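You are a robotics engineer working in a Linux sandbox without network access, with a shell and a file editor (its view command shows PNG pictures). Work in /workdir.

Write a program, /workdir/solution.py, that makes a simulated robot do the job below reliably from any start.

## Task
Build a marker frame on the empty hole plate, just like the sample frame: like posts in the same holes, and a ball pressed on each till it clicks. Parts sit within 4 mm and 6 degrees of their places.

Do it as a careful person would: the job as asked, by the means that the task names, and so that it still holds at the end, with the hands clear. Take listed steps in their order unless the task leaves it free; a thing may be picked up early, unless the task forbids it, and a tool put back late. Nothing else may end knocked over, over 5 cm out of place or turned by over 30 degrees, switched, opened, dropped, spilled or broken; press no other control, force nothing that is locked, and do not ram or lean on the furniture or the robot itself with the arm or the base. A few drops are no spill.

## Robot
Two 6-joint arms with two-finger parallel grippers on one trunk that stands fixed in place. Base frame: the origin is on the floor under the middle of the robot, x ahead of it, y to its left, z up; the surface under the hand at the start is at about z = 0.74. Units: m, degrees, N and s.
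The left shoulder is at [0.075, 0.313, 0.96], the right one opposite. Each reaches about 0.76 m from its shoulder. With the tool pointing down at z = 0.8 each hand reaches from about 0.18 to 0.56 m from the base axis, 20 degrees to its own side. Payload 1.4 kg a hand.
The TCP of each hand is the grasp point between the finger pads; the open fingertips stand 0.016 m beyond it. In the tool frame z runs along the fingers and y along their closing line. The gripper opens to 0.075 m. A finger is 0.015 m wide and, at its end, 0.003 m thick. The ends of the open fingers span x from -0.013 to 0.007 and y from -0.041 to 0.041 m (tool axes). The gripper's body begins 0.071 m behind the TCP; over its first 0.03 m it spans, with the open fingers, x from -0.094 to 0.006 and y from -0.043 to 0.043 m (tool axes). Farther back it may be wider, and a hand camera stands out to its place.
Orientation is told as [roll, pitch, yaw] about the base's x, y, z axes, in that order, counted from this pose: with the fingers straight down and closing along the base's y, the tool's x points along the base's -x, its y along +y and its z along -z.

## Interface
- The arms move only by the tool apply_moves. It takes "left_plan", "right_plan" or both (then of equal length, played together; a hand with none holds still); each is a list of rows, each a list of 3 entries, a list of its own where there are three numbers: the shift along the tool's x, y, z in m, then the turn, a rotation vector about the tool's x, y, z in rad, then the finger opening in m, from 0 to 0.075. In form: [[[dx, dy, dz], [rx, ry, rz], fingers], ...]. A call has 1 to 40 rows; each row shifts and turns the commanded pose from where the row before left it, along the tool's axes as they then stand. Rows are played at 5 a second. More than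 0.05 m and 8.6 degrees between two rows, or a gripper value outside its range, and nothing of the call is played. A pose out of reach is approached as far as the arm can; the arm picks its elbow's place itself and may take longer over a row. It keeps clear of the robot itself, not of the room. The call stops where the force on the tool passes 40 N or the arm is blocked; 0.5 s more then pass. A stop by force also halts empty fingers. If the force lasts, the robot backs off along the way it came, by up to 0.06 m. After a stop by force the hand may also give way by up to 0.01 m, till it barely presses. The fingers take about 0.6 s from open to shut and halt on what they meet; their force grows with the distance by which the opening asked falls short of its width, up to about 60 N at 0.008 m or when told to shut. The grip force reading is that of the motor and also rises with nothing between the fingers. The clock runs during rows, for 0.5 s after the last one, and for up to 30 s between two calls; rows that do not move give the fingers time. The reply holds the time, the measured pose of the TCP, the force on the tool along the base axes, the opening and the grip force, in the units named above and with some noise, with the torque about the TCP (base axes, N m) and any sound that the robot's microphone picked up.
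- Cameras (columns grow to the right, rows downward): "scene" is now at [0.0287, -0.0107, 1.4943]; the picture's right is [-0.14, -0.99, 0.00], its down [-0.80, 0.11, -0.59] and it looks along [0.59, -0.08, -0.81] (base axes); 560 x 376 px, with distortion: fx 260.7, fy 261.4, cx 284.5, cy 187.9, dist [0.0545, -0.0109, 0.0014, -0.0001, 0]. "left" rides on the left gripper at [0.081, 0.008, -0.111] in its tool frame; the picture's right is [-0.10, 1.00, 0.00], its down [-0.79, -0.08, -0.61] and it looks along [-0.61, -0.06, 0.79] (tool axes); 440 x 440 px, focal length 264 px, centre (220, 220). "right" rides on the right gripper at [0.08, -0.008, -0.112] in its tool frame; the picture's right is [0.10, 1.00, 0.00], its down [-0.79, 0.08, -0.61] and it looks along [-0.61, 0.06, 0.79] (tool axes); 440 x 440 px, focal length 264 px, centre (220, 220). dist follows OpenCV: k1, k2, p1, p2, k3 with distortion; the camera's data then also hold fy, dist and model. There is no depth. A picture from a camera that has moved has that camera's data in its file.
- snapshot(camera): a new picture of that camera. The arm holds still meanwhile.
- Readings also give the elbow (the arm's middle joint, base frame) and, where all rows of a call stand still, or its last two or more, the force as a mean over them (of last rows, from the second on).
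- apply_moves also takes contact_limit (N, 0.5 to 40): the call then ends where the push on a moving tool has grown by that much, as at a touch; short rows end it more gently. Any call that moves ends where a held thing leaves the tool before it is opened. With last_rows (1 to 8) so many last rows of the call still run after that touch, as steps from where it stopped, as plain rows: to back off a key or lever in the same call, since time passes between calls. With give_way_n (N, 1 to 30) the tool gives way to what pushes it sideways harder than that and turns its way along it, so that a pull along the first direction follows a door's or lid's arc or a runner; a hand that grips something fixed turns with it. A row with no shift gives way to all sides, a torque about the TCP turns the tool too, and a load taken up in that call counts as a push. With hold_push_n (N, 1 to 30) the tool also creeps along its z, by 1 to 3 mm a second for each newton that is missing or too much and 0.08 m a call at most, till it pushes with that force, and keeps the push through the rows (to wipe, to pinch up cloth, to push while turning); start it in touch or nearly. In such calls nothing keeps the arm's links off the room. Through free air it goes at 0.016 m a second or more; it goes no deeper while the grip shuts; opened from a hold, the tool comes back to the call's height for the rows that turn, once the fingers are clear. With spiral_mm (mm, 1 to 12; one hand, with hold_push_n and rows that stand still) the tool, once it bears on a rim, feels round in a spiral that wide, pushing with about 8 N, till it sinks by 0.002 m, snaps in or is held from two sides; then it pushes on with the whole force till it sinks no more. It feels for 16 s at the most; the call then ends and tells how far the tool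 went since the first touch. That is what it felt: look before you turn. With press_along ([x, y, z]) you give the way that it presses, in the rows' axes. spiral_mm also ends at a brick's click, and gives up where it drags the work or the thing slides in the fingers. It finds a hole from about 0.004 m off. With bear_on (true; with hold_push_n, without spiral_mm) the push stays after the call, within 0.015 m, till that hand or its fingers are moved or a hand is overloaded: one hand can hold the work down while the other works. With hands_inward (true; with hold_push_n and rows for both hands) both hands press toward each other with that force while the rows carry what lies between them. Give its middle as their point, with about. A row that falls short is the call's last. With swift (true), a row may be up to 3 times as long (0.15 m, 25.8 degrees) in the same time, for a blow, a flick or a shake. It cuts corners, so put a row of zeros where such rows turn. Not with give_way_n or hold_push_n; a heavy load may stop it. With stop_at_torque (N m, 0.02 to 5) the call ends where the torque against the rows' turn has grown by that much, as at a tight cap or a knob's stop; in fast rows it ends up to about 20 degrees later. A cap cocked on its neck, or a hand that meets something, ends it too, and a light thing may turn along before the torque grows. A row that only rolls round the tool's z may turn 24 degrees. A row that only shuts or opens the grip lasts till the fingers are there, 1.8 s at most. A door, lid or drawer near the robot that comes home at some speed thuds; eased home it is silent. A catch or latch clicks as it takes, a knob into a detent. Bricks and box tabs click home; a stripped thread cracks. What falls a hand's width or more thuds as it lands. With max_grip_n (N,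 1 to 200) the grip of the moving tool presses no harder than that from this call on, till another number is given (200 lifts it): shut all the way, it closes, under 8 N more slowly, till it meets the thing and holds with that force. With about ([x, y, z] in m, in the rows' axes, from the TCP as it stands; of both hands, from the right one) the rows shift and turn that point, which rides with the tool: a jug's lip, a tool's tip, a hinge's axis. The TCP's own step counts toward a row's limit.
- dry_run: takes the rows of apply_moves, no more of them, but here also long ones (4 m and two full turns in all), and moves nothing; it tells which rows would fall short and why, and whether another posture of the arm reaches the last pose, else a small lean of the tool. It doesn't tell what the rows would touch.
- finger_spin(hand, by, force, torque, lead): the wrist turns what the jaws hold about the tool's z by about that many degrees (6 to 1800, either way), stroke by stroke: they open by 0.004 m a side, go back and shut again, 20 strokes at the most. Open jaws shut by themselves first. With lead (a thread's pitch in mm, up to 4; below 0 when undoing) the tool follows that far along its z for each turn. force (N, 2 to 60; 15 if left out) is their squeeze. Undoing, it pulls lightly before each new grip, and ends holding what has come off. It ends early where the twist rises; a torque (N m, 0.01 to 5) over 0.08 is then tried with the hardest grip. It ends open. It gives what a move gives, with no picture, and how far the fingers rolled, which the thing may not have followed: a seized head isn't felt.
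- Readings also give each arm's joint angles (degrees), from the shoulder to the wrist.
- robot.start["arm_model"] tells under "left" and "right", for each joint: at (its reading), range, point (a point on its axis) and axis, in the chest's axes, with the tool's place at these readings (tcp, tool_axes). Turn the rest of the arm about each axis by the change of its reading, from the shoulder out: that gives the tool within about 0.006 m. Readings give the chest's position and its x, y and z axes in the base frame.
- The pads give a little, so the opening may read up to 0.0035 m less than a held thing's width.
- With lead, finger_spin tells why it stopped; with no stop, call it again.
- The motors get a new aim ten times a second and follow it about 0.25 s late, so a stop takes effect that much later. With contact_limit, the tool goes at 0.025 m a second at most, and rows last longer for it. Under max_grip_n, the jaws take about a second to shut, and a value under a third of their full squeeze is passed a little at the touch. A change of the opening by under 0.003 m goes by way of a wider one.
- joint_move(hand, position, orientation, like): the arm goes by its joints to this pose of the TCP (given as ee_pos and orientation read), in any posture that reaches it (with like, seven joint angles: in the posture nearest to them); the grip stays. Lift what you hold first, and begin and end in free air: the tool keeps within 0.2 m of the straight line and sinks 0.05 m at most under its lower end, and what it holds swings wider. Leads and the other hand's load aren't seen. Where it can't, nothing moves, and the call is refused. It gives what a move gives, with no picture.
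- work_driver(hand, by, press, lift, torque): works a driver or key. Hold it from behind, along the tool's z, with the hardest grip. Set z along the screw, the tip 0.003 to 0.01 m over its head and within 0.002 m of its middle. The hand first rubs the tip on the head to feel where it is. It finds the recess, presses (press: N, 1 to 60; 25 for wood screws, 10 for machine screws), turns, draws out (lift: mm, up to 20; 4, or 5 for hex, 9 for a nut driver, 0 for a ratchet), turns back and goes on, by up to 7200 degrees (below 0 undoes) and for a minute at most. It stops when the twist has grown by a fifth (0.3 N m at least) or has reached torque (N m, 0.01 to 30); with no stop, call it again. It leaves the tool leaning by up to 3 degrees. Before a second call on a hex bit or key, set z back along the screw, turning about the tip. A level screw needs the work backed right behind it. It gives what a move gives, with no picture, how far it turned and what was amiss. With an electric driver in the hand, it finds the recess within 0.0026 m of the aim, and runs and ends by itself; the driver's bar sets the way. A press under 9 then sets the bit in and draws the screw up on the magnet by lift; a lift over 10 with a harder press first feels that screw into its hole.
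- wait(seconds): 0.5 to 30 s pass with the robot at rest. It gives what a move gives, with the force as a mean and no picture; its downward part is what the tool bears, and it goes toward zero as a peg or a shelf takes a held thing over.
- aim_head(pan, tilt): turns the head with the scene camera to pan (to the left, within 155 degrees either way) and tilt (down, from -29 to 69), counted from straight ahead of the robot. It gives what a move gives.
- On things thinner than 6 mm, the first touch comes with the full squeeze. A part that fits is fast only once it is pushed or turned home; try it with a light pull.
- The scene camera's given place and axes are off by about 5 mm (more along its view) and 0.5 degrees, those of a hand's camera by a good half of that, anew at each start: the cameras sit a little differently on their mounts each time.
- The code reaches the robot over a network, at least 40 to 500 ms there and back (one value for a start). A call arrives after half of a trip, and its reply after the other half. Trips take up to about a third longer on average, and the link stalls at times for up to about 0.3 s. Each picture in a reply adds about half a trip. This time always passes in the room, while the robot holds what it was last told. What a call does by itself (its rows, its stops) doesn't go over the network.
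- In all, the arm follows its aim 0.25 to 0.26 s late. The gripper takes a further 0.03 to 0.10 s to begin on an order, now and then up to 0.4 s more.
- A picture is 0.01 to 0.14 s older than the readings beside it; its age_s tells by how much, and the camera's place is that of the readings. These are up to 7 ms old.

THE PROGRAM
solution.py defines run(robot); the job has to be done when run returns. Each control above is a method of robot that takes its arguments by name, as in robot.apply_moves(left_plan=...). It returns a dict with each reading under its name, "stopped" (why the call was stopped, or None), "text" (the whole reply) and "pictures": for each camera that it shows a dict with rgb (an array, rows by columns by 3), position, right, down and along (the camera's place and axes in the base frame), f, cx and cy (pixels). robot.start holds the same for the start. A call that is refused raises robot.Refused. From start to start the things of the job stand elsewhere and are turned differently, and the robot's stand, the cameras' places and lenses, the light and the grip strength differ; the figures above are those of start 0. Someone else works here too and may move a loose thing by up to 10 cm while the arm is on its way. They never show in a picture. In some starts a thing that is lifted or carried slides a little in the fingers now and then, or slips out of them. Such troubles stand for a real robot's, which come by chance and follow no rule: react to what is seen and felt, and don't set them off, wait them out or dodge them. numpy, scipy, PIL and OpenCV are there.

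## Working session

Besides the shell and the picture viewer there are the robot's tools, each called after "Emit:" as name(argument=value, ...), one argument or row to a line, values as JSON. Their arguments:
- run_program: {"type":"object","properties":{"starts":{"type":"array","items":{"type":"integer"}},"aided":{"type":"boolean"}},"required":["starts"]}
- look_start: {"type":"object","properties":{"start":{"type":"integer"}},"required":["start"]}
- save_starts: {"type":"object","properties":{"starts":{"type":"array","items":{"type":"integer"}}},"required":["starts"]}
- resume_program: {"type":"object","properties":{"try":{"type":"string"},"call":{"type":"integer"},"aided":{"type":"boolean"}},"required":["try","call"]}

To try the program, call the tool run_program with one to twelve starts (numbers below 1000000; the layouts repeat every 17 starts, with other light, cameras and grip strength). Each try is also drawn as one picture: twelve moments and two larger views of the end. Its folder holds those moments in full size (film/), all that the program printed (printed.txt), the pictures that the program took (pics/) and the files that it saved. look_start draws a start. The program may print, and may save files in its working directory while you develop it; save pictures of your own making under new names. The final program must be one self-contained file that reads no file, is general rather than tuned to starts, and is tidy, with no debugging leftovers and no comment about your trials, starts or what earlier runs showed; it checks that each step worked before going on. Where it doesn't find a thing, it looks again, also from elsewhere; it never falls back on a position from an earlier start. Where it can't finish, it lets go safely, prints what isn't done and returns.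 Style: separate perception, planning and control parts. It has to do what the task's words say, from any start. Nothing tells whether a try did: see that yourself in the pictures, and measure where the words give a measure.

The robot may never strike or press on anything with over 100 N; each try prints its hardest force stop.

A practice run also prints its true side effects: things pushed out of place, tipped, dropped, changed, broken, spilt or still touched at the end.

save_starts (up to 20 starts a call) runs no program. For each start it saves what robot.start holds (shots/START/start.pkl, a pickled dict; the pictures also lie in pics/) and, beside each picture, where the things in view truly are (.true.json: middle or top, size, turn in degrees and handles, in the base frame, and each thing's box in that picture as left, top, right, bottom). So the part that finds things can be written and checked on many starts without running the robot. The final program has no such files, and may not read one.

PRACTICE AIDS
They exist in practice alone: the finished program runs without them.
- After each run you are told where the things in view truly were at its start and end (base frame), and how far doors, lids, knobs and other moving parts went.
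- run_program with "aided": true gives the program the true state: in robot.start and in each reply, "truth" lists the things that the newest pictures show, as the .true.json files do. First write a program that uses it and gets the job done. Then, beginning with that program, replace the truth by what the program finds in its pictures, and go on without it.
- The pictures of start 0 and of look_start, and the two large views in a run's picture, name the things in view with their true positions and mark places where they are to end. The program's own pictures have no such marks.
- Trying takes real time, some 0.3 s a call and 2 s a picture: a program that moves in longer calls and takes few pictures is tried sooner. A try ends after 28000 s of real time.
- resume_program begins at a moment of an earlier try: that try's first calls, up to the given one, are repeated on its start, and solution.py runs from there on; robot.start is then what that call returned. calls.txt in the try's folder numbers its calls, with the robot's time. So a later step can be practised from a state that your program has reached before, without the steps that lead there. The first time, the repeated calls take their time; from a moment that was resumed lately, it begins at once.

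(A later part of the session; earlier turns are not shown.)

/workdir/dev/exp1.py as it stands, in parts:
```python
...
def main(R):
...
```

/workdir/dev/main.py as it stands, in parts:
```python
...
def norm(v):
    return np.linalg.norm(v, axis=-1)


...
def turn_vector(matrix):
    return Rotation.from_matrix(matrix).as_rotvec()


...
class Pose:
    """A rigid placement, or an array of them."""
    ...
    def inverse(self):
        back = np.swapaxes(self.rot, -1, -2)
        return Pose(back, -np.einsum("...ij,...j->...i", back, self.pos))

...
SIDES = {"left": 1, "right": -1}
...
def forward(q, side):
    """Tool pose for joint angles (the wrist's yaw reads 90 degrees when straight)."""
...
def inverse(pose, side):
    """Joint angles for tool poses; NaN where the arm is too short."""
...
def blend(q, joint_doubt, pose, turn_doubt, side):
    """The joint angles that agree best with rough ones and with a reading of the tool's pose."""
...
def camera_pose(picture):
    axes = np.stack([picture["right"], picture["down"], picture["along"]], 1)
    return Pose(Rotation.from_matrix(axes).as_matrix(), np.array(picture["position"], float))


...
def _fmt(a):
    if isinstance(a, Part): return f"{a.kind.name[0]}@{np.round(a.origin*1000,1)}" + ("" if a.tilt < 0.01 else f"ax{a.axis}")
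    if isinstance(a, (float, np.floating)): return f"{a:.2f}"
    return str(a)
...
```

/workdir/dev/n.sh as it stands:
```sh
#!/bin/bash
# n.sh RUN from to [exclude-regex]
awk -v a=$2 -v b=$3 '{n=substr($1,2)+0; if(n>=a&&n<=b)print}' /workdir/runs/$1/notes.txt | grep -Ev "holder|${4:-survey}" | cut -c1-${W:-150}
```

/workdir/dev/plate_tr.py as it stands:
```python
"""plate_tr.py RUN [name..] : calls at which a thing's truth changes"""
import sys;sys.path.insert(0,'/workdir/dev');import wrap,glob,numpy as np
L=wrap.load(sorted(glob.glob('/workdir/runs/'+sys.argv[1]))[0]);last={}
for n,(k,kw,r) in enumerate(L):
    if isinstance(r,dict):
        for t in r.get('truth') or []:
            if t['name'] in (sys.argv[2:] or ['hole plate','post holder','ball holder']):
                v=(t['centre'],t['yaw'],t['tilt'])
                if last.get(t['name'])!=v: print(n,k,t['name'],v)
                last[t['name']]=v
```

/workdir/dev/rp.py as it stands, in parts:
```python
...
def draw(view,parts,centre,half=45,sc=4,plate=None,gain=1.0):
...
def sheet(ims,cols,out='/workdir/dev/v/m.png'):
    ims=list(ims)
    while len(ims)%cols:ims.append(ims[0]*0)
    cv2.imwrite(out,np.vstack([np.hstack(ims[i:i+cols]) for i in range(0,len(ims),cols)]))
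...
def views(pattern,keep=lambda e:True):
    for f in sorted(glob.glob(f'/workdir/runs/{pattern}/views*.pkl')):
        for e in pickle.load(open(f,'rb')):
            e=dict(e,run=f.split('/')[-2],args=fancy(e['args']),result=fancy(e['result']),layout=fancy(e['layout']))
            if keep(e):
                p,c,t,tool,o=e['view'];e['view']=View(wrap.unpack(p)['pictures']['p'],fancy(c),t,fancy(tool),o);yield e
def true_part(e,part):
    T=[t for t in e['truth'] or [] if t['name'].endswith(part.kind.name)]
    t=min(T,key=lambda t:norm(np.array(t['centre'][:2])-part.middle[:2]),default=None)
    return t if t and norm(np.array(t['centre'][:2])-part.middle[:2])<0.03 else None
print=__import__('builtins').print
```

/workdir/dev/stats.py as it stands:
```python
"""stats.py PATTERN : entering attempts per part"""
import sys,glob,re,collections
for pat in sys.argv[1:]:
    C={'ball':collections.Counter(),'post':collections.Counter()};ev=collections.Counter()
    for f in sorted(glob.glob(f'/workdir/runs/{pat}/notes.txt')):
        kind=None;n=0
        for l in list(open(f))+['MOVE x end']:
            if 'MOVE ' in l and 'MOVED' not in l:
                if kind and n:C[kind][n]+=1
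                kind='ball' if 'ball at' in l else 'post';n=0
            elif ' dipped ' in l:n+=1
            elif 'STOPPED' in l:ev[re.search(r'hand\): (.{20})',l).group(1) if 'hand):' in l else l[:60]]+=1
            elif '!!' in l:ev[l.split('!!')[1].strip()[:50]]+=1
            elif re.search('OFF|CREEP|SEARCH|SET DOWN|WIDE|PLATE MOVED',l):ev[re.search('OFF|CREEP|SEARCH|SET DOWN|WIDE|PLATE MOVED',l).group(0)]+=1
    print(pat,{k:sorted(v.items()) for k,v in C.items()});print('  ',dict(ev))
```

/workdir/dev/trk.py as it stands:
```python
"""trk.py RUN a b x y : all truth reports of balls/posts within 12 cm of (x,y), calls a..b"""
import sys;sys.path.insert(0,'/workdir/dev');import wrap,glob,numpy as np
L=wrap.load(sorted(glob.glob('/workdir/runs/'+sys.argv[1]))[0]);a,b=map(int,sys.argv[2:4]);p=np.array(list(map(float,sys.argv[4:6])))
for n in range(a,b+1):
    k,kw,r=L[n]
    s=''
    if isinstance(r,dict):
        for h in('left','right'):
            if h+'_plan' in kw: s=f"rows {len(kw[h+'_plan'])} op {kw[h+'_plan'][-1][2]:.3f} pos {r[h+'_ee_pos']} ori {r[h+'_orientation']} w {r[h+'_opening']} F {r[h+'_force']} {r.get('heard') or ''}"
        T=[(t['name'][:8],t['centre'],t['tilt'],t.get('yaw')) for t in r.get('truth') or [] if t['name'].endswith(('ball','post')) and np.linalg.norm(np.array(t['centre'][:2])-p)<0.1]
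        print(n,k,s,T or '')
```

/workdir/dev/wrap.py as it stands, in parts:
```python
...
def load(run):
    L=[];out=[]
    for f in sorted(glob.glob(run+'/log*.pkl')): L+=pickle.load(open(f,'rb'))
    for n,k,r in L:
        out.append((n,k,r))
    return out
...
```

```bash
cd /workdir; cp dev/final_solution.py dev/fallback_027.py; python3 dev/stats.py '027_*'; W=190 bash dev/n.sh 027_start75 355 450 'refit|steer|plate [0-9]|held|inspect| post '; grep -n "STOPPED.*force" runs/027*/notes.txt | cut -c1-150
```

```text
027_* {'ball': [(1, 67), (2, 4), (3, 1)], 'post': [(1, 70), (2, 2)]}
   {'OFF': 7, 'CREEP': 20, 'the ball is not where it was': 7, 'SET DOWN': 12, 'The frame is complete.': 12, 'PLATE MOVED': 3, 'the arm was blocked;': 16, 'WIDE': 2, 'SEARCH': 1, 'something is in the way of the right hand': 1, 'the force on the too': 1}
[371] survey 2 b@[490. -58. 760.] b@[377.1  95.  780. ] b@[393.5  93.8 780. ] b@[714.5  78.9 780. ] b@[701.3  33.1 780. ] 
[371] MOVE 1 b@[393.5  93.8 780. ] ball at D3 5.00 5.44 True None 
[373] !! the ball is not where it was
[381] survey 2 b@[490. -58. 760.] b@[377.1  95.  780. ] b@[714.5  78.9 780. ] b@[701.3  33.1 780. ] 
[381] MOVE -1 b@[377.1  95.  780. ] ball at D3 15.00 3.27 True None 
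[383] !! the ball is not where it was
[391] survey 2 b@[490. -58. 760.] b@[714.5  78.9 780. ] b@[701.3  33.1 780. ] 
[391] MOVE -1 b@[701.3  33.1 780. ] ball at D3 61.00 22.05 False None 
[393] !! the ball is not where it was
[401] survey 2 b@[490. -58. 760.] b@[714.5  78.9 780. ] 
[401] MOVE 1 b@[714.5  78.9 780. ] ball at D3 59.00 17.65 False None 
[403] !! the ball is not where it was
[411] survey 2 b@[490. -58. 760.] 
[411] MOVE -1 b@[490. -58. 760.] ball at D3 36.00 38.67 True None 
[413] settle 755.91 -0.12 -3.91 margin -41.90 
[413] study 1.00 0.85 b@[492.3 -60.4 752. ]ax[ 0.86 -0.41  0.29] 
[416] survey 2 b@[492.3 -60.4 752. ]ax[ 0.86 -0.41  0.29] 
[416] MOVE -1 b@[492.3 -60.4 752. ]ax[ 0.86 -0.41  0.29] ball at D3 -10.35 87.43 False None 
[418] settle 746.73 -1.73 5.27 margin -64.22 
[418] study 1.00 0.51 b@[492.5 -57.6 752. ]ax[ 0.9  -0.33  0.29] 
[419]r OFF [ 0.17  1.06  0.08 -1.08  0.06 -0.68] 
[420]r at 0.90 b@[493.7 -62.9 752. ]ax[ 0.9  -0.33  0.29] [-1.85  6.22 -1.17] 
[422]r CREEP [-0.34  0.48 -0.24  0.16 -0.66  0.01] 
[424] !! something is in the way of the right hand
[432] survey 2 b@[490. -60. 760.] 
[432] MOVE -1 b@[490. -60. 760.] ball at D3 -0.00 57.11 True None 
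[434] settle 734.31 0 17.69 margin -43.05 
[434] study 0.84 0.81 b@[493.1 -61.2 752. ]ax[ 0.95 -0.1   0.29] 
[437] survey 2 b@[493.1 -61.2 752. ]ax[ 0.95 -0.1   0.29] 
[437] MOVE -1 b@[493.1 -61.2 752. ]ax[ 0.95 -0.1   0.29] ball at D3 36.04 102.90 False None 
[439] settle 746.42 -1.46 5.58 margin -85.71 
[439] study 0.90 0.81 b@[493.3 -60.6 752. ]ax[ 0.95 -0.11  0.29] 
[441]r at 0.67 b@[493.1 -60.5 752. ]ax[ 0.96 -0.04  0.29] [ 0.01 -0.02 -0.04] 
[445]r at 0.71 b@[493.7 -61.  752. ]ax[ 0.96 -0.04  0.29] [-0.03  0.07  0.15] 
[445] settle 748.65 -3.08 3.35 margin -102.96 
[445]r gripping [0.57 4.44 8.9 ] [-0.22  0.92 -0.32] 
[446]r gripped  F=[-1.  0.  1.] w=31.7 
[447]r SET DOWN b@[360. 240. 752.]ax[-0.85  0.37  0.38] 18.77 
runs/027_start72/notes.txt:354:[295]l STOPPED stopped in row 5 (left hand): the arm was blocked; the commanded pose is now the measured one t: 446.0 l
runs/027_start72/notes.txt:356:[297]l STOPPED stopped in row 7 (left hand): the arm was blocked; the commanded pose is now the measured one t: 449.2 l
runs/027_start72/notes.txt:468:[370]r STOPPED stopped in row 4 (right hand): the arm was blocked; the commanded pose is now the measured one t: 558.5 
runs/027_start72/notes.txt:500:[382]r STOPPED stopped in row 5 (right hand): the arm was blocked; the commanded pose is now the measured one t: 570.1 
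runs/027_start72/notes.txt:542:[411]r STOPPED stopped in row 6 (right hand): the arm was blocked; the commanded pose is now the measured one t: 618.0 
runs/027_start72/notes.txt:606:[451]l STOPPED stopped in row 4 (left hand): the arm was blocked; the commanded pose is now the measured one t: 681.1 l
runs/027_start72/notes.txt:608:[453]l STOPPED stopped in row 7 (left hand): the arm was blocked; the commanded pose is now the measured one t: 684.3 l
runs/027_start72/notes.txt:646:[479]r STOPPED stopped in row 5 (right hand): the arm was blocked; the commanded pose is now the measured one t: 725.5 
runs/027_start73/notes.txt:267:[227]r STOPPED stopped in row 5 (right hand): the arm was blocked; the commanded pose is now the measured one t: 380.9 
runs/027_start73/notes.txt:397:[325]r STOPPED stopped in row 5 (right hand): the arm was blocked; the commanded pose is now the measured one t: 565.8 
runs/027_start73/notes.txt:399:[327]r STOPPED stopped in row 6 (right hand): the arm was blocked; the commanded pose is now the measured one t: 568.8 
runs/027_start76/notes.txt:440:[351]l STOPPED stopped in row 5 (left hand): the arm was blocked; the commanded pose is now the measured one t: 736.5 l
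runs/027_start77/notes.txt:278:[237]l STOPPED stopped in row 4 (left hand): the arm was blocked; the commanded pose is now the measured one t: 413.8 l
runs/027_start79/notes.txt:299:[246]r STOPPED stopped in row 5 (right hand): the arm was blocked; the commanded pose is now the measured one t: 471.7 
runs/027_start79/notes.txt:427:[353]l STOPPED stopped in row 5 (left hand): the force on the tool passed its limit at 40 N (the readings are from afte
runs/027_start79/notes.txt:545:[425]r STOPPED stopped in row 4 (right hand): the arm was blocked; the commanded pose is now the measured one t: 830.7 
runs/027_start83/notes.txt:433:[354]r STOPPED stopped in row 5 (right hand): the arm was blocked; the commanded pose is now the measured one t: 604.6 
```

```bash
cd /workdir; W=190 bash dev/n.sh 027_start79 340 360 'refit|plate [0-9]'; grep -n "PLATE MOVED" runs/027*/notes.txt; python3 dev/plate_tr.py 027_start75; grep -c "" runs/027_start75/notes.txt; grep survey runs/027_start75/notes.txt | cut -c1-330
```

```text
[340]l pushed 9 [-3.39  0.94 -9.28]  F=[-1. -0. 10.] w=22.8 snap
[340]       truth [('hole p', [0.555, 0.087, 0.75], 0), ('long p', [0.612, 0.065, 0.788], 0), ('marker', [0.612, 0.065, 0.838], 1)] thought [0.6117, 0.0655, 0.8382] 
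[347] survey 2 b@[602. -62. 760.] b@[ 446. -124.  760.] b@[524.5 -54.  760. ] 
[347] MOVE 1 b@[ 446. -124.  760.] ball at A3 33.00 2.14 True None 
[349] settle 763.25 3.14 -3.25 margin 38.38 
[349] study 1.00 0.77 b@[ 443.1 -124.4  760. ] 
[351]l at 0.73 b@[ 437.4 -119.5  760. ] [ 4.52 -6.08 -3.25] 
[351]l steer [ 4.56 -3.3  -2.01] 
[352]l steer [6.8  0.77 0.2 ] 
[353]l STOPPED stopped in row 5 (left hand): the force on the tool passed its limit at 40 N (the readings are from after the stop); the commanded pose is now the measured one t: 697.9 left_e
[353]l steer [-2.99  0.52 -0.3 ] 
[355]l steer [-1.9   0.47 -1.63] 
[357]l at 0.80 b@[ 443.3 -124.   760. ] [ 0.13 -0.16 -0.08] 
[357]l steer [-6.15  2.05  1.83] 
[358]l steer [5.66 2.33 2.79] 
[359]l steer [ 6.11 -0.96  0.33] 
[360]l steer [-2.89 -0.63  0.54] 
runs/027_start72/notes.txt:69:[93] PLATE MOVED [16.65 17.15  0.  ] -4.95 
runs/027_start72/notes.txt:113:[129] PLATE MOVED [15.5  16.13  0.  ] 0.48 
runs/027_start72/notes.txt:203:[198] PLATE MOVED [15.41 15.93  0.  ] 0.44 
0 start hole plate ([0.431, 0.03, 0.75], -178.0, 0)
0 start ball holder ([0.419, -0.14, 0.748], -81.0, 0)
2 apply_moves post holder ([0.546, 0.212, 0.75], -115.0, 0)
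552
[10] survey 2 s@[407.1 282.5 755. ] s@[449.9 304.6 755. ] m@[589.5 243.5 760. ] m@[525.5 225.5 760. ] l@[556. 166. 760.] l@[572. 204. 760.] b@[ 524. -106.  760.] b@[ 584.5 -146.   760. ] b@[ 616.  -288.5  760. ] b@[ 634. -234.  760.] b@[ 344. -118.  760.] b@[488. -56. 760.] b@[344.7 -23.3 780. ] 
[51] survey 2 s@[407.1 282.5 755. ] s@[449.9 304.6 755. ] m@[588.5 242.5 760. ] m@[527.  225.5 760. ] l@[556. 166. 760.] l@[572. 204. 760.] b@[ 584.5 -146.   760. ] b@[ 524. -106.  760.] b@[ 616. -290.  760.] b@[ 634. -234.  760.] b@[ 342.5 -118.   760. ] b@[488. -56. 760.] b@[344.7 -23.3 780. ] 
[52] survey 2 s@[409.6 278.5 755. ] s@[452.9 300.1 755. ] m@[592.  238.5 760. ] m@[529.  222.5 760. ] l@[575.5 200.  760. ] l@[558. 162. 760.] b@[ 588. -150.  760.] b@[ 526. -110.  760.] b@[ 638. -238.  760.] b@[ 618. -294.  760.] b@[ 346. -122.  760.] b@[490. -60. 760.] b@[346.7 -27.4 780. ] 
[78] survey 2 s@[409.6 278.5 755. ] s@[452.9 300.1 755. ] m@[592.5 238.5 760. ] l@[576.  200.5 760. ] l@[559.5 162.  760. ] b@[ 588. -150.  760.] b@[ 636.5 -238.   760. ] b@[ 618. -294.  760.] b@[ 526. -110.  760.] b@[ 346. -122.  760.] b@[490.5 -60.  760. ] 
[106] survey 2 s@[451.9 299.1 755. ] m@[591.  238.5 760. ] l@[575.5 200.  760. ] l@[559.5 162.  760. ] b@[ 588. -150.  760.] b@[ 526.5 -110.   760. ] b@[ 638. -238.  760.] b@[ 618. -294.  760.] b@[ 346. -122.  760.] b@[490. -60. 760.] 
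[130] survey 2 m@[592.5 238.5 760. ] l@[574.5 200.  760. ] l@[559.5 162.  760. ] b@[ 588. -150.  760.] b@[ 618. -294.  760.] b@[ 636. -238.  760.] b@[ 526. -110.  760.] b@[ 346. -122.  760.] b@[490.5 -60.  760. ] 
[158] survey 2 m@[592.  239.5 760. ] l@[575.5 200.  760. ] b@[ 588. -150.  760.] b@[ 526.5 -110.   760. ] b@[ 618.  -292.5  760. ] b@[ 639.  -239.5  760. ] b@[ 346. -122.  760.] b@[490.5 -60.  760. ] 
[186] survey 2 m@[592.  238.5 760. ] b@[ 588. -150.  760.] b@[ 526.5 -110.   760. ] b@[ 618. -294.  760.] b@[ 638.  -239.5  760. ] b@[ 346. -122.  760.] b@[490.5 -60.  760. ] 
[213] survey 2 b@[ 588. -150.  760.] b@[ 526. -110.  760.] b@[ 618. -294.  760.] b@[ 636. -238.  760.] b@[ 346. -122.  760.] b@[490.5 -60.  760. ] 
[240] survey 2 b@[ 588. -150.  760.] b@[ 526.5 -110.   760. ] b@[ 618. -294.  760.] b@[ 636. -238.  760.] b@[490.5 -60.  760. ] 
[262] survey 2 b@[ 588. -150.  760.] b@[ 618. -294.  760.] b@[ 636.5 -238.   760. ] b@[490.5 -60.  760. ] 
[291] survey 2 b@[ 618. -294.  760.] b@[ 636.5 -238.   760. ] b@[490.5 -60.  760. ] 
[313] survey 2 b@[ 618. -294.  760.] b@[490. -60. 760.] 
[336] survey 2 b@[490.5 -60.  760. ] 
[341] survey 2 b@[492.6 -60.2 752. ]ax[ 0.81 -0.5   0.29] 
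[346] survey 2 b@[493.1 -60.7 752. ]ax[ 0.95 -0.12  0.29] 
[371] survey 2 b@[490. -58. 760.] b@[377.1  95.  780. ] b@[393.5  93.8 780. ] b@[714.5  78.9 780. ] b@[701.3  33.1 780. ] 
[381] survey 2 b@[490. -58. 760.] b@[377.1  95.  780. ] b@[714.5  78.9 780. ] b@[701.3  33.1 780. ] 
[391] survey 2 b@[490. -58. 760.] b@[714.5  78.9 780. ] b@[701.3  33.1 780. ] 
[401] survey 2 b@[490. -58. 760.] b@[714.5  78.9 780. ] 
[411] survey 2 b@[490. -58. 760.] 
[416] survey 2 b@[492.3 -60.4 752. ]ax[ 0.86 -0.41  0.29] 
[432] survey 2 b@[490. -60. 760.] 
[437] survey 2 b@[493.1 -61.2 752. ]ax[ 0.95 -0.1   0.29] 
[458] survey 2 b@[360. 240. 752.]ax[-0.85  0.37  0.38] 
[481] survey 2 b@[320. 180. 760.] 
[503] survey 2 
```

```bash
cd /workdir; W=200 bash dev/n.sh 027_start72 0 135 'refit|steer|held|study|settle| at |dipped|pushed|gap|grip|truth' | cut -c1-170; grep "PLATE MOVED\|head shift" runs/02[3-6]*/notes.txt; python3 dev/plate_tr.py 027_start72; cat dev/r20.py dev/shot.py
```

```text
[10] survey 2 s@[542.1 286.5 755. ] s@[580.8 274.4 755. ] m@[427. 262. 760.] m@[465.5 314.  760. ] l@[479. 276. 760.] l@[488. 234. 760.] b@[ 692.  -183.5  760. ] b@[468.5
[12]l shift [-4.85  0.07  1.49] 
[14]l shift [-4.85  0.06  1.51] 
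[18]r shift [ 1.38  3.17 -2.11] 
[20]r shift [ 1.39  3.13 -2.23] 
[24]l plate 12 [ 1.24 -9.37 13.82] [-2.11 -2.4  -0.58] 
[26]l plate 12 [ 2.06 -1.66  1.65] [-0.19 -0.42  0.13] 
[28]l plate 11 [-2.76 -0.79 -0.66] [ 0.01  0.05 -0.15] 
[30]l plate 11 [-0.05  0.6  -0.4 ] [ 0.07  0.01 -0.07] 
[32]l plate 11 [-0.71  2.29 -0.63] [0.11 0.08 0.08] 
[34]l plate 12 [-1.06 -1.54 -1.18] [-0.18  0.24  0.08] 
[38]r plate not seen 
[40]r plate 9 [ -4.11 -16.56 -17.07] [-1.21  6.01 -1.97] 
[42]r plate 12 [-4.36 -1.68 -1.3 ] [-0.18  0.15  0.18] 
[44]r plate 12 [ 0.86 -0.13  0.31] [ 0.14 -0.13 -0.21] 
[45]r OFF [ 0.01  1.    0.22 -0.26  0.11  0.14] 
[46]r plate 12 [ 0.45 -0.2  -1.33] [ 0.19 -0.   -0.05] 
[49]r plate 12 [ 0.79 -0.42 -0.52] [ 0.08  0.02 -0.04] 
[52] survey 2 s@[542.1 286.5 755. ] s@[580.8 274.4 755. ] m@[427. 262. 760.] m@[465.5 314.  760. ] l@[479. 276. 760.] l@[488. 234. 760.] b@[470.   -5.5 760. ] b@[ 692.  -
[52] head shift [-0.3  4.5  0. ] 
[53] survey 2 s@[540.6 290.5 755. ] s@[580.8 278.4 755. ] m@[426.5 267.5 760. ] m@[465.5 318.5 760. ] l@[480.5 281.5 760. ] l@[488.  239.5 760. ] b@[ 692. -178.  760.] b@
[63]l plate 9 [ 0.72 -0.7   0.17] [ 0.04 -0.02 -0.14] 
[65]l plate 10 [-0.05 -0.88 -0.51] [ 0.02  0.03 -0.07] 
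[67]l plate 9 [-0.1  -0.02 -0.57] [ 0.05  0.04 -0.03] 
[69]l plate 10 [ 0.1   0.3  -0.23] [0.02 0.08 0.02] 
[72]l plate 10 [-1.22  0.82 -4.44] [ 0.15  0.44 -0.  ] 
[74]l drag [36.58 19.34  1.7 ] [ 0.09 -1.    1.34 -0.71  0.12  0.13] [ 3.2 -1.3  2.3] 
[75]l drag [35.7  19.13  1.71] [ 0.38 -1.37  1.91 -0.33  0.36  0.47] [ 4.1 -1.3  2. ] 
[76]l drag [34.24 19.05  1.72] [ 0.8  -1.18  1.06  1.59  0.52  0.88] [3.7 0.2 1.2] 
[77]l drag [33.58 17.61  2.03] [ 1.02 -1.83  2.03  2.34 -0.32  1.43] [ 6.7 -0.9  0.3] 
[78]l drag [32.46 16.74  2.17] [ 1.34 -2.28  2.37  3.99 -1.31  1.86] [ 9.5 -2.  -0.1] 
[79]l drag [31.44 16.3   2.39] [ 1.89 -2.69  2.49  6.16 -2.13  1.95] [10.8 -1.3 -1.9] 
[80]l drag [26.11 15.13  4.4 ] [ 2.32 -2.34  1.7   8.25 -3.06  2.3 ] [11.9 -0.7 -2.2] 
[81]l drag [23.56 14.42  4.19] [ 2.83 -2.54  1.98  9.54 -4.19  2.74] [11.   0.  -1.8] 
[82]l drag [16.59 11.54  6.3 ] [ 3.04 -2.16  1.97  9.95 -5.48  3.17] [10.9  0.9 -1. ] 
[83]l drag [12.96 10.24  6.8 ] [ 3.44 -2.    2.46  9.92 -6.49  3.54] [11.7  2.3 -0.6] 
[84]l drag [7.23 8.29 7.59] [ 3.74 -1.23  1.94 10.23 -7.46  3.73] [11.7  3.2 -0.3] 
[85]l drag [6.69 7.47 7.49] [ 4.11 -0.82  2.07 10.27 -8.28  3.99] [12.7  3.2  0.3] 
[93] survey 2 s@[540.6 290.5 755. ] s@[580.8 278.4 755. ] m@[465.  319.5 760. ] l@[480.5 281.5 760. ] l@[488. 238. 760.] b@[468.5   0.  760. ] b@[ 692. -178.  760.] b@[ 5
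[93] PLATE MOVED [16.65 17.15  0.  ] -4.95 
[104]l plate 8 [-0.37  0.35 -0.81] [-0.07  0.13  1.15] 
[106]l plate 8 [ 0.48 -1.47  0.14] [-0.07 -0.   -0.1 ] 
[108]l plate 8 [-0.15 -0.64 -0.33] [-0.06  0.06 -0.08] 
[110]l plate 9 [0.21 0.01 0.25] [-0.04  0.02 -0.02] 
[113]l plate 5 [-1.51 -0.01 -3.58] [ 0.08  0.01 -0.01] 
[115]l drag [15.26 14.58  1.61] [ 0.15 -0.43  0.22 -0.21  0.03  0.18] [-1.2 -0.2  0.2] 
[116]l drag [14.93 13.92  1.36] [ 0.52 -0.87  1.17 -0.7   0.23  0.58] [1.6 0.  0.3] 
[117]l drag [14.32 12.76  1.83] [ 0.91 -1.24  2.03 -0.98  0.03  1.13] [ 4.3 -1.   2.7] 
[118]l drag [12.88 11.52  1.81] [ 1.18 -1.    1.48  0.08 -0.97  1.63] [ 5.  -0.6  3. ] 
[119]l drag [12.3  10.72  1.73] [ 1.67 -1.18  1.81  0.49 -1.92  2.14] [5.1 1.  1.7] 
[120]l drag [11.28  9.18  1.9 ] [ 2.11 -1.37  2.17  1.01 -3.35  2.71] [6.4 1.1 1.3] 
[121]l drag [10.37  8.82  1.77] [ 2.53 -1.1   1.47  2.4  -4.84  3.  ] [5.5 2.1 1.5] 
[129] survey 2 s@[540.6 290.5 755. ] s@[580.8 278.4 755. ] m@[465.  319.5 760. ] l@[488. 238. 760.] b@[ 692. -178.  760.] b@[468.   0. 760.] b@[ 516. -266.  760.] b@[ 486
[129] PLATE MOVED [15.5  16.13  0.  ] 0.48 
runs/025_start24/notes.txt:[51] head shift [8.31 0.99 0.  ] 
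runs/025_start39/notes.txt:[51] head shift [ 3.45 -4.96  0.  ] 
runs/025_start41/notes.txt:[51] head shift [ -0.18 -10.47   0.  ] 
runs/025_start42/notes.txt:[51] head shift [-2.4   6.42  0.  ] 
runs/025_start43/notes.txt:[51] head shift [10.69 -2.71  0.  ] 
runs/025_start45/notes.txt:[51] head shift [0.46 1.93 0.  ] 
runs/025_start48/notes.txt:[52] head shift [ 1.74 -3.28  0.  ] 
runs/025_start49/notes.txt:[53] head shift [-7.59 -1.63  0.  ] 
runs/026_start51/notes.txt:[51] head shift [ 5.07 -0.08  0.  ] 
runs/026_start52/notes.txt:[51] head shift [2.55 7.77 0.  ] 
runs/026_start54/notes.txt:[51] head shift [6.08 1.13 0.  ] 
runs/026_start55/notes.txt:[51] head shift [ 4.43 13.31  0.  ] 
runs/026_start55/notes.txt:[93] PLATE MOVED [20.19 17.12  0.  ] -5.06 
runs/026_start55/notes.txt:[134] PLATE MOVED [19.93 -0.4   0.  ] 1.09 
runs/026_start57/notes.txt:[51] head shift [-5.34  4.39  0.  ] 
runs/026_start61/notes.txt:[51] head shift [ 8.79 -2.45  0.  ] 
runs/026_start63/notes.txt:[51] head shift [1.1  8.42 0.  ] 
runs/026_start64/notes.txt:[53] head shift [-0.68 -7.85  0.  ] 
runs/026_start67/notes.txt:[53] head shift [-7.97  8.28  0.  ] 
0 start hole plate ([0.658, 0.059, 0.75], 95.0, 0)
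0 start post holder ([0.449, 0.267, 0.75], -77.0, 0)
5 apply_moves ball holder ([0.503, -0.122, 0.748], -85.0, 0)
80 apply_moves hole plate ([0.654, 0.059, 0.75], 94.0, 0)
81 apply_moves hole plate ([0.653, 0.059, 0.75], 93.0, 0)
82 apply_moves hole plate ([0.647, 0.057, 0.75], 92.0, 0)
83 apply_moves hole plate ([0.644, 0.056, 0.75], 92.0, 0)
84 apply_moves hole plate ([0.639, 0.055, 0.75], 91.0, 0)
85 apply_moves hole plate ([0.638, 0.055, 0.75], 91.0, 0)
190 apply_moves hole plate ([0.637, 0.055, 0.75], 91.0, 0)
from rp import *
run=sys.argv[1];ns=list(map(int,sys.argv[2].split(',')));ims=[];E={}
for e in views(run,lambda e:e['n'] in ns and e['name'] in('refit_held','find_post')): E.setdefault(e['n'],{}).setdefault(e['name'],e)
for n,d in E.items():
    e=d['refit_held'];P=[x['result'] for x in d.values() if x['result'] is not None]+[e['args'][0]]
    ims.append(draw(e['view'],P[:2],e['args'][0].at(-0.012),50,5,gain=1.6));print(n,[main._fmt(p) for p in P],true_part(e,P[-1]))
sheet(ims,min(4,len(ims)))
"""shot.py RUN n,n,.. [scale] : the pictures taken at or before these calls, side by side"""
import sys;sys.path.insert(0,'/workdir/dev');import wrap,glob,cv2,numpy as np
L=wrap.load(sorted(glob.glob('/workdir/runs/'+sys.argv[1]))[0]);ims=[];sc=float(sys.argv[3]) if len(sys.argv)>3 else 1
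for n in map(int,sys.argv[2].split(',')):
    while not(isinstance(L[n][2],dict) and L[n][0]=='snapshot'):n-=1
    p=wrap.unpack(L[n][2])['pictures'][L[n][1]['camera']]['rgb'][...,::-1]
    if p.shape[0]==440:p=p[::-1,::-1]
    p=cv2.resize(np.ascontiguousarray(p),None,fx=sc,fy=sc,interpolation=cv2.INTER_CUBIC);cv2.putText(p,str(n),(5,20),0,0.6,(0,0,255),2);ims.append(p)
h=max(i.shape[0] for i in ims);ims=[np.pad(i,((0,h-i.shape[0]),(0,0),(0,0))) for i in ims]
cv2.imwrite('/workdir/dev/v/m.png',np.hstack(ims))
```

```bash
cd /workdir; export OMP_NUM_THREADS=1 OPENBLAS_NUM_THREADS=1; python3 dev/harvest.py 027_start79; cd dev; cat > r30.py <<'E'
from rp import *
run=sys.argv[1];ns=list(map(int,sys.argv[2].split(',')));ims=[]
for e in views(run,lambda e:e['n'] in ns and e['name'] in('measure_resting','study_part')):
    r=e['result'];r=r[0] if isinstance(r,list) else r
    g=e['args'][0]
    ims.append(draw(e['view'],[r,g],g.origin,60,4,gain=1.3));print(e['n'],e['name'],main._fmt(g),main._fmt(r),true_part(e,g))
sheet(ims,min(4,len(ims)))
E
python3 r30.py 027_start79 349,351,357
```

```text
[160]
349 study_part b@[ 446. -124.  760.] b@[ 443.1 -124.4  760. ] {'name': 'marker ball', 'centre': [0.443, -0.125, 0.756], 'size': [0.024, 0.024, 0.032], 'yaw': -105.0, 'tilt': 0, 'foot_top_z': [0.74, 0.772]}
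351 measure_resting b@[ 443.1 -124.4  760. ] b@[ 437.4 -119.5  760. ] {'name': 'marker ball', 'centre': [0.443, -0.125, 0.756], 'size': [0.024, 0.024, 0.032], 'yaw': -105.0, 'tilt': 0, 'foot_top_z': [0.74, 0.772]}
357 measure_resting b@[ 443.1 -124.4  760. ] b@[ 443.3 -124.   760. ] {'name': 'marker ball', 'centre': [0.443, -0.125, 0.756], 'size': [0.024, 0.024, 0.032], 'yaw': -105.0, 'tilt': 0, 'foot_top_z': [0.74, 0.772]}
```

View /workdir/dev/v/m.png

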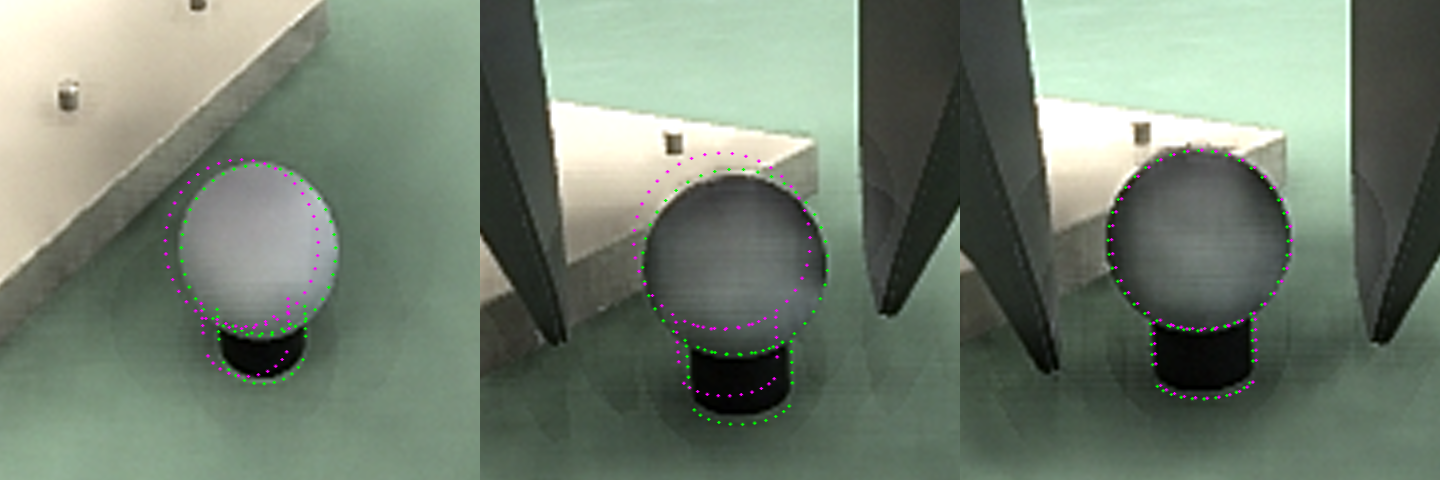

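```bash
cd /workdir; cat > dev/t_creep.py <<'E'
"""How far the picture's camera pose is from the one of the last reply."""
import sys;sys.path.insert(0,'/workdir/dev');import wrap,glob,numpy as np
import main as M
from scipy.spatial.transform import Rotation
np.set_printoptions(suppress=True,precision=2,linewidth=200)
A=[]
for run in sorted(glob.glob('/workdir/runs/'+sys.argv[1])):
    L=wrap.load(run);last={};cam={}
    def pose(r,n):return M.Pose(Rotation.from_euler('xyz',r[n+'_orientation'],degrees=True).as_matrix()@M.TOOL_DOWN,np.array(r[n+'_ee_pos']))
    for n in('left','right'):cam[n]=pose(L[0][2],n).inverse()@M.camera_pose(L[0][2]['pictures'][n])
    for i,(name,k,r) in enumerate(L):
        if not isinstance(r,dict):continue
        if name=='snapshot' and k['camera']!='scene':
            n=k['camera'];c=M.camera_pose(r['pictures'][n]);e=pose(last,n)@cam[n]
            d=(c.pos-e.pos)*1000;a=M.turn_vector(c.rot@e.rot.T)/M.DEG
            A.append(np.r_[M.norm(d),M.norm(a)])
            if M.norm(d)>1.0 or M.norm(a)>0.4 or (len(sys.argv)>2 and str(i) in sys.argv[2].split(',')):print(run[-12:],i,n,d,a,r['pictures'][n].get('age_s'),[x for x in r if x!='pictures' and x!='truth'][:6])
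        if 'left_ee_pos' in r:last=r
A=np.array(A);print(len(A),np.percentile(A,[50,90,99,100],axis=0))
E
python3 dev/t_creep.py '027_start79' 349,351,357; python3 dev/trk.py 027_start79 348 358 0.443 -0.125 | cut -c1-200
```

```text
/027_start79 26 left [-0.81  1.19  0.12] [-0.04  0.01  0.08] 0.023 ['stopped', 'text', 'taken']
/027_start79 28 left [-1.03  0.89  0.12] [-0.07  0.01  0.  ] 0.04 ['stopped', 'text', 'taken']
/027_start79 38 right [-0.49  0.72  1.45] [ 0.01  0.02 -0.03] 0.039 ['stopped', 'text', 'taken']
/027_start79 40 right [-2.    0.84  0.89] [ 0.04  0.14 -0.01] 0.024 ['stopped', 'text', 'taken']
/027_start79 42 right [-2.25  1.04  1.58] [0.06 0.08 0.06] 0.035 ['stopped', 'text', 'taken']
/027_start79 44 right [-1.42  0.64  1.17] [0.12 0.06 0.04] 0.042 ['stopped', 'text', 'taken']
/027_start79 46 right [0.07 0.51 1.67] [0.03 0.   0.06] 0.021 ['stopped', 'text', 'taken']
/027_start79 48 right [ 0.24 -0.78  1.12] [-0.01 -0.09  0.06] 0.02 ['stopped', 'text', 'taken']
/027_start79 62 left [-0.97  0.25 -0.  ] [-0.04  0.02  0.06] 0.033 ['stopped', 'text', 'taken']
/027_start79 141 right [-0.64  0.9   1.11] [ 0.05  0.03 -0.04] 0.044 ['stopped', 'text', 'taken']
/027_start79 143 right [-0.63  0.92  0.9 ] [ 0.08  0.02 -0.01] 0.035 ['stopped', 'text', 'taken']
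/027_start79 147 right [-0.42  1.1   1.09] [ 0.08 -0.01 -0.03] 0.018 ['stopped', 'text', 'taken']
/027_start79 149 right [-0.36  1.04  0.82] [0.1  0.03 0.04] 0.036 ['stopped', 'text', 'taken']
/027_start79 151 right [-0.32  0.78  1.06] [ 0.03 -0.    0.05] 0.017 ['stopped', 'text', 'taken']
/027_start79 153 right [-0.33  0.62  0.89] [0.06 0.02 0.05] 0.025 ['stopped', 'text', 'taken']
/027_start79 155 right [-0.69  0.52  0.99] [ 0.09 -0.02 -0.03] 0.034 ['stopped', 'text', 'taken']
/027_start79 158 right [-0.79  1.02  0.89] [ 0.05 -0.02 -0.  ] 0.037 ['stopped', 'text', 'taken']
/027_start79 220 right [-0.28  0.74  1.5 ] [ 0.06 -0.03  0.02] 0.028 ['stopped', 'text', 'taken']
/027_start79 222 right [-0.12  0.83  1.51] [0.01 0.   0.01] 0.036 ['stopped', 'text', 'taken']
/027_start79 225 right [-0.11  0.53  1.69] [0.08 0.04 0.03] 0.031 ['stopped', 'text', 'taken']
/027_start79 227 right [-0.04  0.69  1.6 ] [ 0.03 -0.04  0.02] 0.029 ['stopped', 'text', 'taken']
/027_start79 231 right [-0.11  0.45  1.61] [0.06 0.02 0.06] 0.034 ['stopped', 'text', 'taken']
/027_start79 233 right [-0.38  0.55  1.71] [0.04 0.03 0.05] 0.021 ['stopped', 'text', 'taken']
/027_start79 235 right [-0.54  0.57  1.68] [0.07 0.02 0.1 ] 0.032 ['stopped', 'text', 'taken']
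/027_start79 238 right [-0.63  0.88  1.21] [0.05 0.03 0.07] 0.019 ['stopped', 'text', 'taken']
/027_start79 243 right [-0.53  1.05  1.65] [-0.01  0.03  0.  ] 0.022 ['stopped', 'text', 'taken']
/027_start79 245 right [-0.58  0.6   1.44] [ 0.06 -0.06 -0.01] 0.015 ['stopped', 'text', 'taken']
/027_start79 280 left [-1.04  0.24  0.08] [-0.07  0.03 -0.06] 0.02 ['stopped', 'text', 'taken']
/027_start79 349 left [-0.8   0.33  0.29] [-0.07  0.01  0.04] 0.026 ['stopped', 'text', 'taken']
/027_start79 351 left [ 0.85 -0.88  1.42] [-0.42 -0.31 -0.01] 0.026 ['stopped', 'text', 'taken']
/027_start79 357 left [-0.46  0.36 -0.18] [-0.06  0.02  0.05] 0.026 ['stopped', 'text', 'taken']
/027_start79 362 left [-0.8   0.62 -0.19] [-0.08 -0.03  0.01] 0.022 ['stopped', 'text', 'taken']
/027_start79 383 right [-0.24  0.53  1.22] [ 0.02 -0.02 -0.05] 0.044 ['stopped', 'text', 'taken']
/027_start79 385 right [-0.12  0.62  1.18] [ 0.08 -0.04  0.02] 0.044 ['stopped', 'text', 'taken']
/027_start79 387 right [-0.36  0.72  1.33] [ 0.02  0.03 -0.03] 0.038 ['stopped', 'text', 'taken']
/027_start79 391 right [-0.46  0.8   1.39] [0.06 0.01 0.06] 0.032 ['stopped', 'text', 'taken']
/027_start79 393 right [-0.66  0.9   0.99] [ 0.08  0.02 -0.01] 0.031 ['stopped', 'text', 'taken']
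/027_start79 396 right [-0.59  0.68  1.24] [ 0.08 -0.01  0.04] 0.044 ['stopped', 'text', 'taken']
/027_start79 398 right [-0.56  0.58  1.4 ] [ 0.07 -0.    0.05] 0.038 ['stopped', 'text', 'taken']
/027_start79 400 right [-0.59  0.98  1.06] [ 0.06 -0.02  0.03] 0.041 ['stopped', 'text', 'taken']
/027_start79 410 right [-1.93  0.66  1.64] [0.04 0.12 0.02] 0.026 ['stopped', 'text', 'taken']
/027_start79 412 right [-2.08  0.94  1.52] [0.08 0.1  0.05] 0.044 ['stopped', 'text', 'taken']
/027_start79 416 right [-0.64  1.27  1.62] [ 0.09 -0.02  0.03] 0.046 ['stopped', 'text', 'taken']
/027_start79 418 right [-0.89  1.23  1.59] [ 0.02  0.03 -0.  ] 0.017 ['stopped', 'text', 'taken']
/027_start79 420 right [-0.63  0.98  1.5 ] [0.04 0.05 0.04] 0.031 ['stopped', 'text', 'taken']
/027_start79 422 right [-0.81  0.81  1.68] [0.05 0.03 0.06] 0.034 ['stopped', 'text', 'taken']
/027_start79 424 right [-1.    0.72  1.64] [0.05 0.01 0.04] 0.02 ['stopped', 'text', 'taken']
/027_start79 437 left [-0.69  1.08 -0.13] [-0.09  0.06  0.03] 0.036 ['stopped', 'text', 'taken']
/027_start79 441 right [-0.12  0.74  1.31] [0.07 0.06 0.02] 0.047 ['stopped', 'text', 'taken']
/027_start79 443 right [-2.12  1.07  1.14] [ 0.06  0.12 -0.01] 0.029 ['stopped', 'text', 'taken']
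124 [[0.71 0.08]
 [1.87 0.12]
 [2.72 0.14]
 [2.93 0.52]]
348 apply_moves rows 34 op 0.050 pos [0.4459, -0.1249, 0.8399] ori [-0.6, -32.7, -49.6] w 0.0497 F [0.6, -0.1, -0.2]  [('marker b', [0.443, -0.125, 0.756], 0, -105.0)]
349 snapshot  [('marker b', [0.443, -0.125, 0.756], 0, -105.0)]
350 apply_moves rows 10 op 0.044 pos [0.4425, -0.1232, 0.7649] ori [-0.2, -32.2, -49.7] w 0.0439 F [-1.4, 2.3, 0.3]  [('marker b', [0.443, -0.125, 0.756], 0, -105.0)]
351 snapshot  [('marker b', [0.443, -0.125, 0.756], 0, -105.0)]
352 apply_moves rows 3 op 0.044 pos [0.4439, -0.1278, 0.7686] ori [-0.9, -33.2, -49.7] w 0.0439 F [1.2, -0.6, -0.5]  [('marker b', [0.443, -0.125, 0.756], 0, -105.0)]
353 apply_moves rows 5 op 0.044 pos [0.4419, -0.125, 0.7593] ori [-1.0, -32.2, -49.7] w 0.0439 F [-2.2, 1.5, 3.2]  [('marker b', [0.443, -0.125, 0.756], 0, -105.0)]
354 joint_move  [('marker b', [0.443, -0.125, 0.756], 0, -105.0)]
355 apply_moves rows 5 op 0.044 pos [0.4431, -0.1243, 0.7603] ori [-1.0, -32.3, -49.6] w 0.0439 F [1.0, -1.1, -0.4]  [('marker b', [0.443, -0.125, 0.756], 0, -105.0)]
356 apply_moves rows 3 op 0.044 pos [0.442, -0.1251, 0.7602] ori [-1.4, -32.3, -49.6] w 0.0439 F [-1.7, 1.0, -0.5]  [('marker b', [0.443, -0.125, 0.756], 0, -105.0)]
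357 snapshot  [('marker b', [0.443, -0.125, 0.756], 0, -105.0)]
358 apply_moves rows 5 op 0.044 pos [0.4442, -0.1287, 0.7714] ori [-1.3, -33.5, -49.7] w 0.0439 F [1.1, 0.6, -0.2]  [('marker b', [0.443, -0.125, 0.756], 0, -105.0)]
```

```bash
cd /workdir; cat > dev/t_creep2.py <<'E'
import sys;sys.path.insert(0,'/workdir/dev');import wrap,glob,numpy as np
import main as M
from scipy.spatial.transform import Rotation
np.set_printoptions(suppress=True,precision=2,linewidth=200)
for run in sorted(glob.glob('/workdir/runs/'+sys.argv[1])):
    L=wrap.load(run);last={};cam={};A=[];big=[]
    def pose(r,n):
        P=M.Pose(Rotation.from_euler('xyz',r[n+'_orientation'],degrees=True).as_matrix()@M.TOOL_DOWN,np.array(r[n+'_ee_pos']))
        return M.forward(M.blend(np.delete(r[n+'_joint angles'],2)*M.DEG,0.04*M.DEG,P,0.04*M.DEG,M.SIDES[n]),M.SIDES[n])
    for n in('left','right'):cam[n]=pose(L[0][2],n).inverse()@M.camera_pose(L[0][2]['pictures'][n])
    for i,(name,k,r) in enumerate(L):
        if not isinstance(r,dict):continue
        if name=='snapshot' and k['camera']!='scene':
            n=k['camera'];c=M.camera_pose(r['pictures'][n]);e=pose(last,n)@cam[n]
            a=M.norm(M.turn_vector(c.rot@e.rot.T))/M.DEG;A.append(a)
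            if a>0.2:big.append((i,round(a,2)))
        if 'left_ee_pos' in r:last=r
    print(run[-12:],len(A),np.percentile(A,[50,90,98]),[(i,float(a)) for i,a in big][:12])
E
python3 dev/t_creep2.py '02[567]_*'
```

```text
/025_start24 117 [0.05 0.08 0.1 ] []
/025_start39 126 [0.05 0.09 0.1 ] [(34, 0.32), (241, 0.25)]
/025_start41 123 [0.04 0.08 0.12] []
/025_start42 119 [0.05 0.07 0.09] []
/025_start43 140 [0.05 0.1  0.13] []
/025_start45 146 [0.12 0.17 0.2 ] [(42, 0.23), (167, 0.21), (477, 0.2)]
/025_start48 147 [0.08 0.11 0.24] [(28, 0.24), (44, 0.24), (61, 0.32), (132, 0.48)]
/025_start49 116 [0.08 0.11 0.15] [(136, 0.21)]
/026_start51 112 [0.07 0.11 0.12] [(386, 0.46)]
/026_start52 144 [0.07 0.11 0.15] [(357, 0.28)]
/026_start54 137 [0.08 0.14 0.19] [(42, 0.23), (367, 0.25)]
/026_start55 118 [0.11 0.16 0.2 ] [(254, 0.2), (261, 0.2), (342, 0.2)]
/026_start57 133 [0.05 0.07 0.1 ] [(319, 0.21)]
/026_start61 118 [0.07 0.13 0.17] []
/026_start63 126 [0.08 0.13 0.18] [(62, 0.3), (97, 0.25)]
/026_start64 113 [0.08 0.13 0.14] []
/026_start67 117 [0.12 0.19 0.22] [(30, 0.22), (60, 0.23), (79, 0.2), (148, 0.22), (243, 0.31), (365, 0.2), (370, 0.21)]
/027_start69 137 [0.07 0.13 0.19] [(44, 0.23), (176, 0.29), (454, 0.53)]
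/027_start70 112 [0.04 0.09 0.12] []
/027_start72 130 [0.07 0.13 0.16] []
/027_start73 113 [0.07 0.12 0.15] [(400, 0.24)]
/027_start75 136 [0.07 0.1  0.14] [(383, 0.43)]
/027_start76 134 [0.1  0.14 0.16] [(369, 0.41)]
/027_start77 117 [0.04 0.06 0.08] []
/027_start78 121 [0.04 0.08 0.1 ] []
/027_start79 124 [0.07 0.12 0.14] [(351, 0.52)]
/027_start81 110 [0.07 0.1  0.11] []
/027_start82 126 [0.06 0.11 0.16] [(44, 0.27)]
/027_start83 125 [0.06 0.1  0.13] []
```

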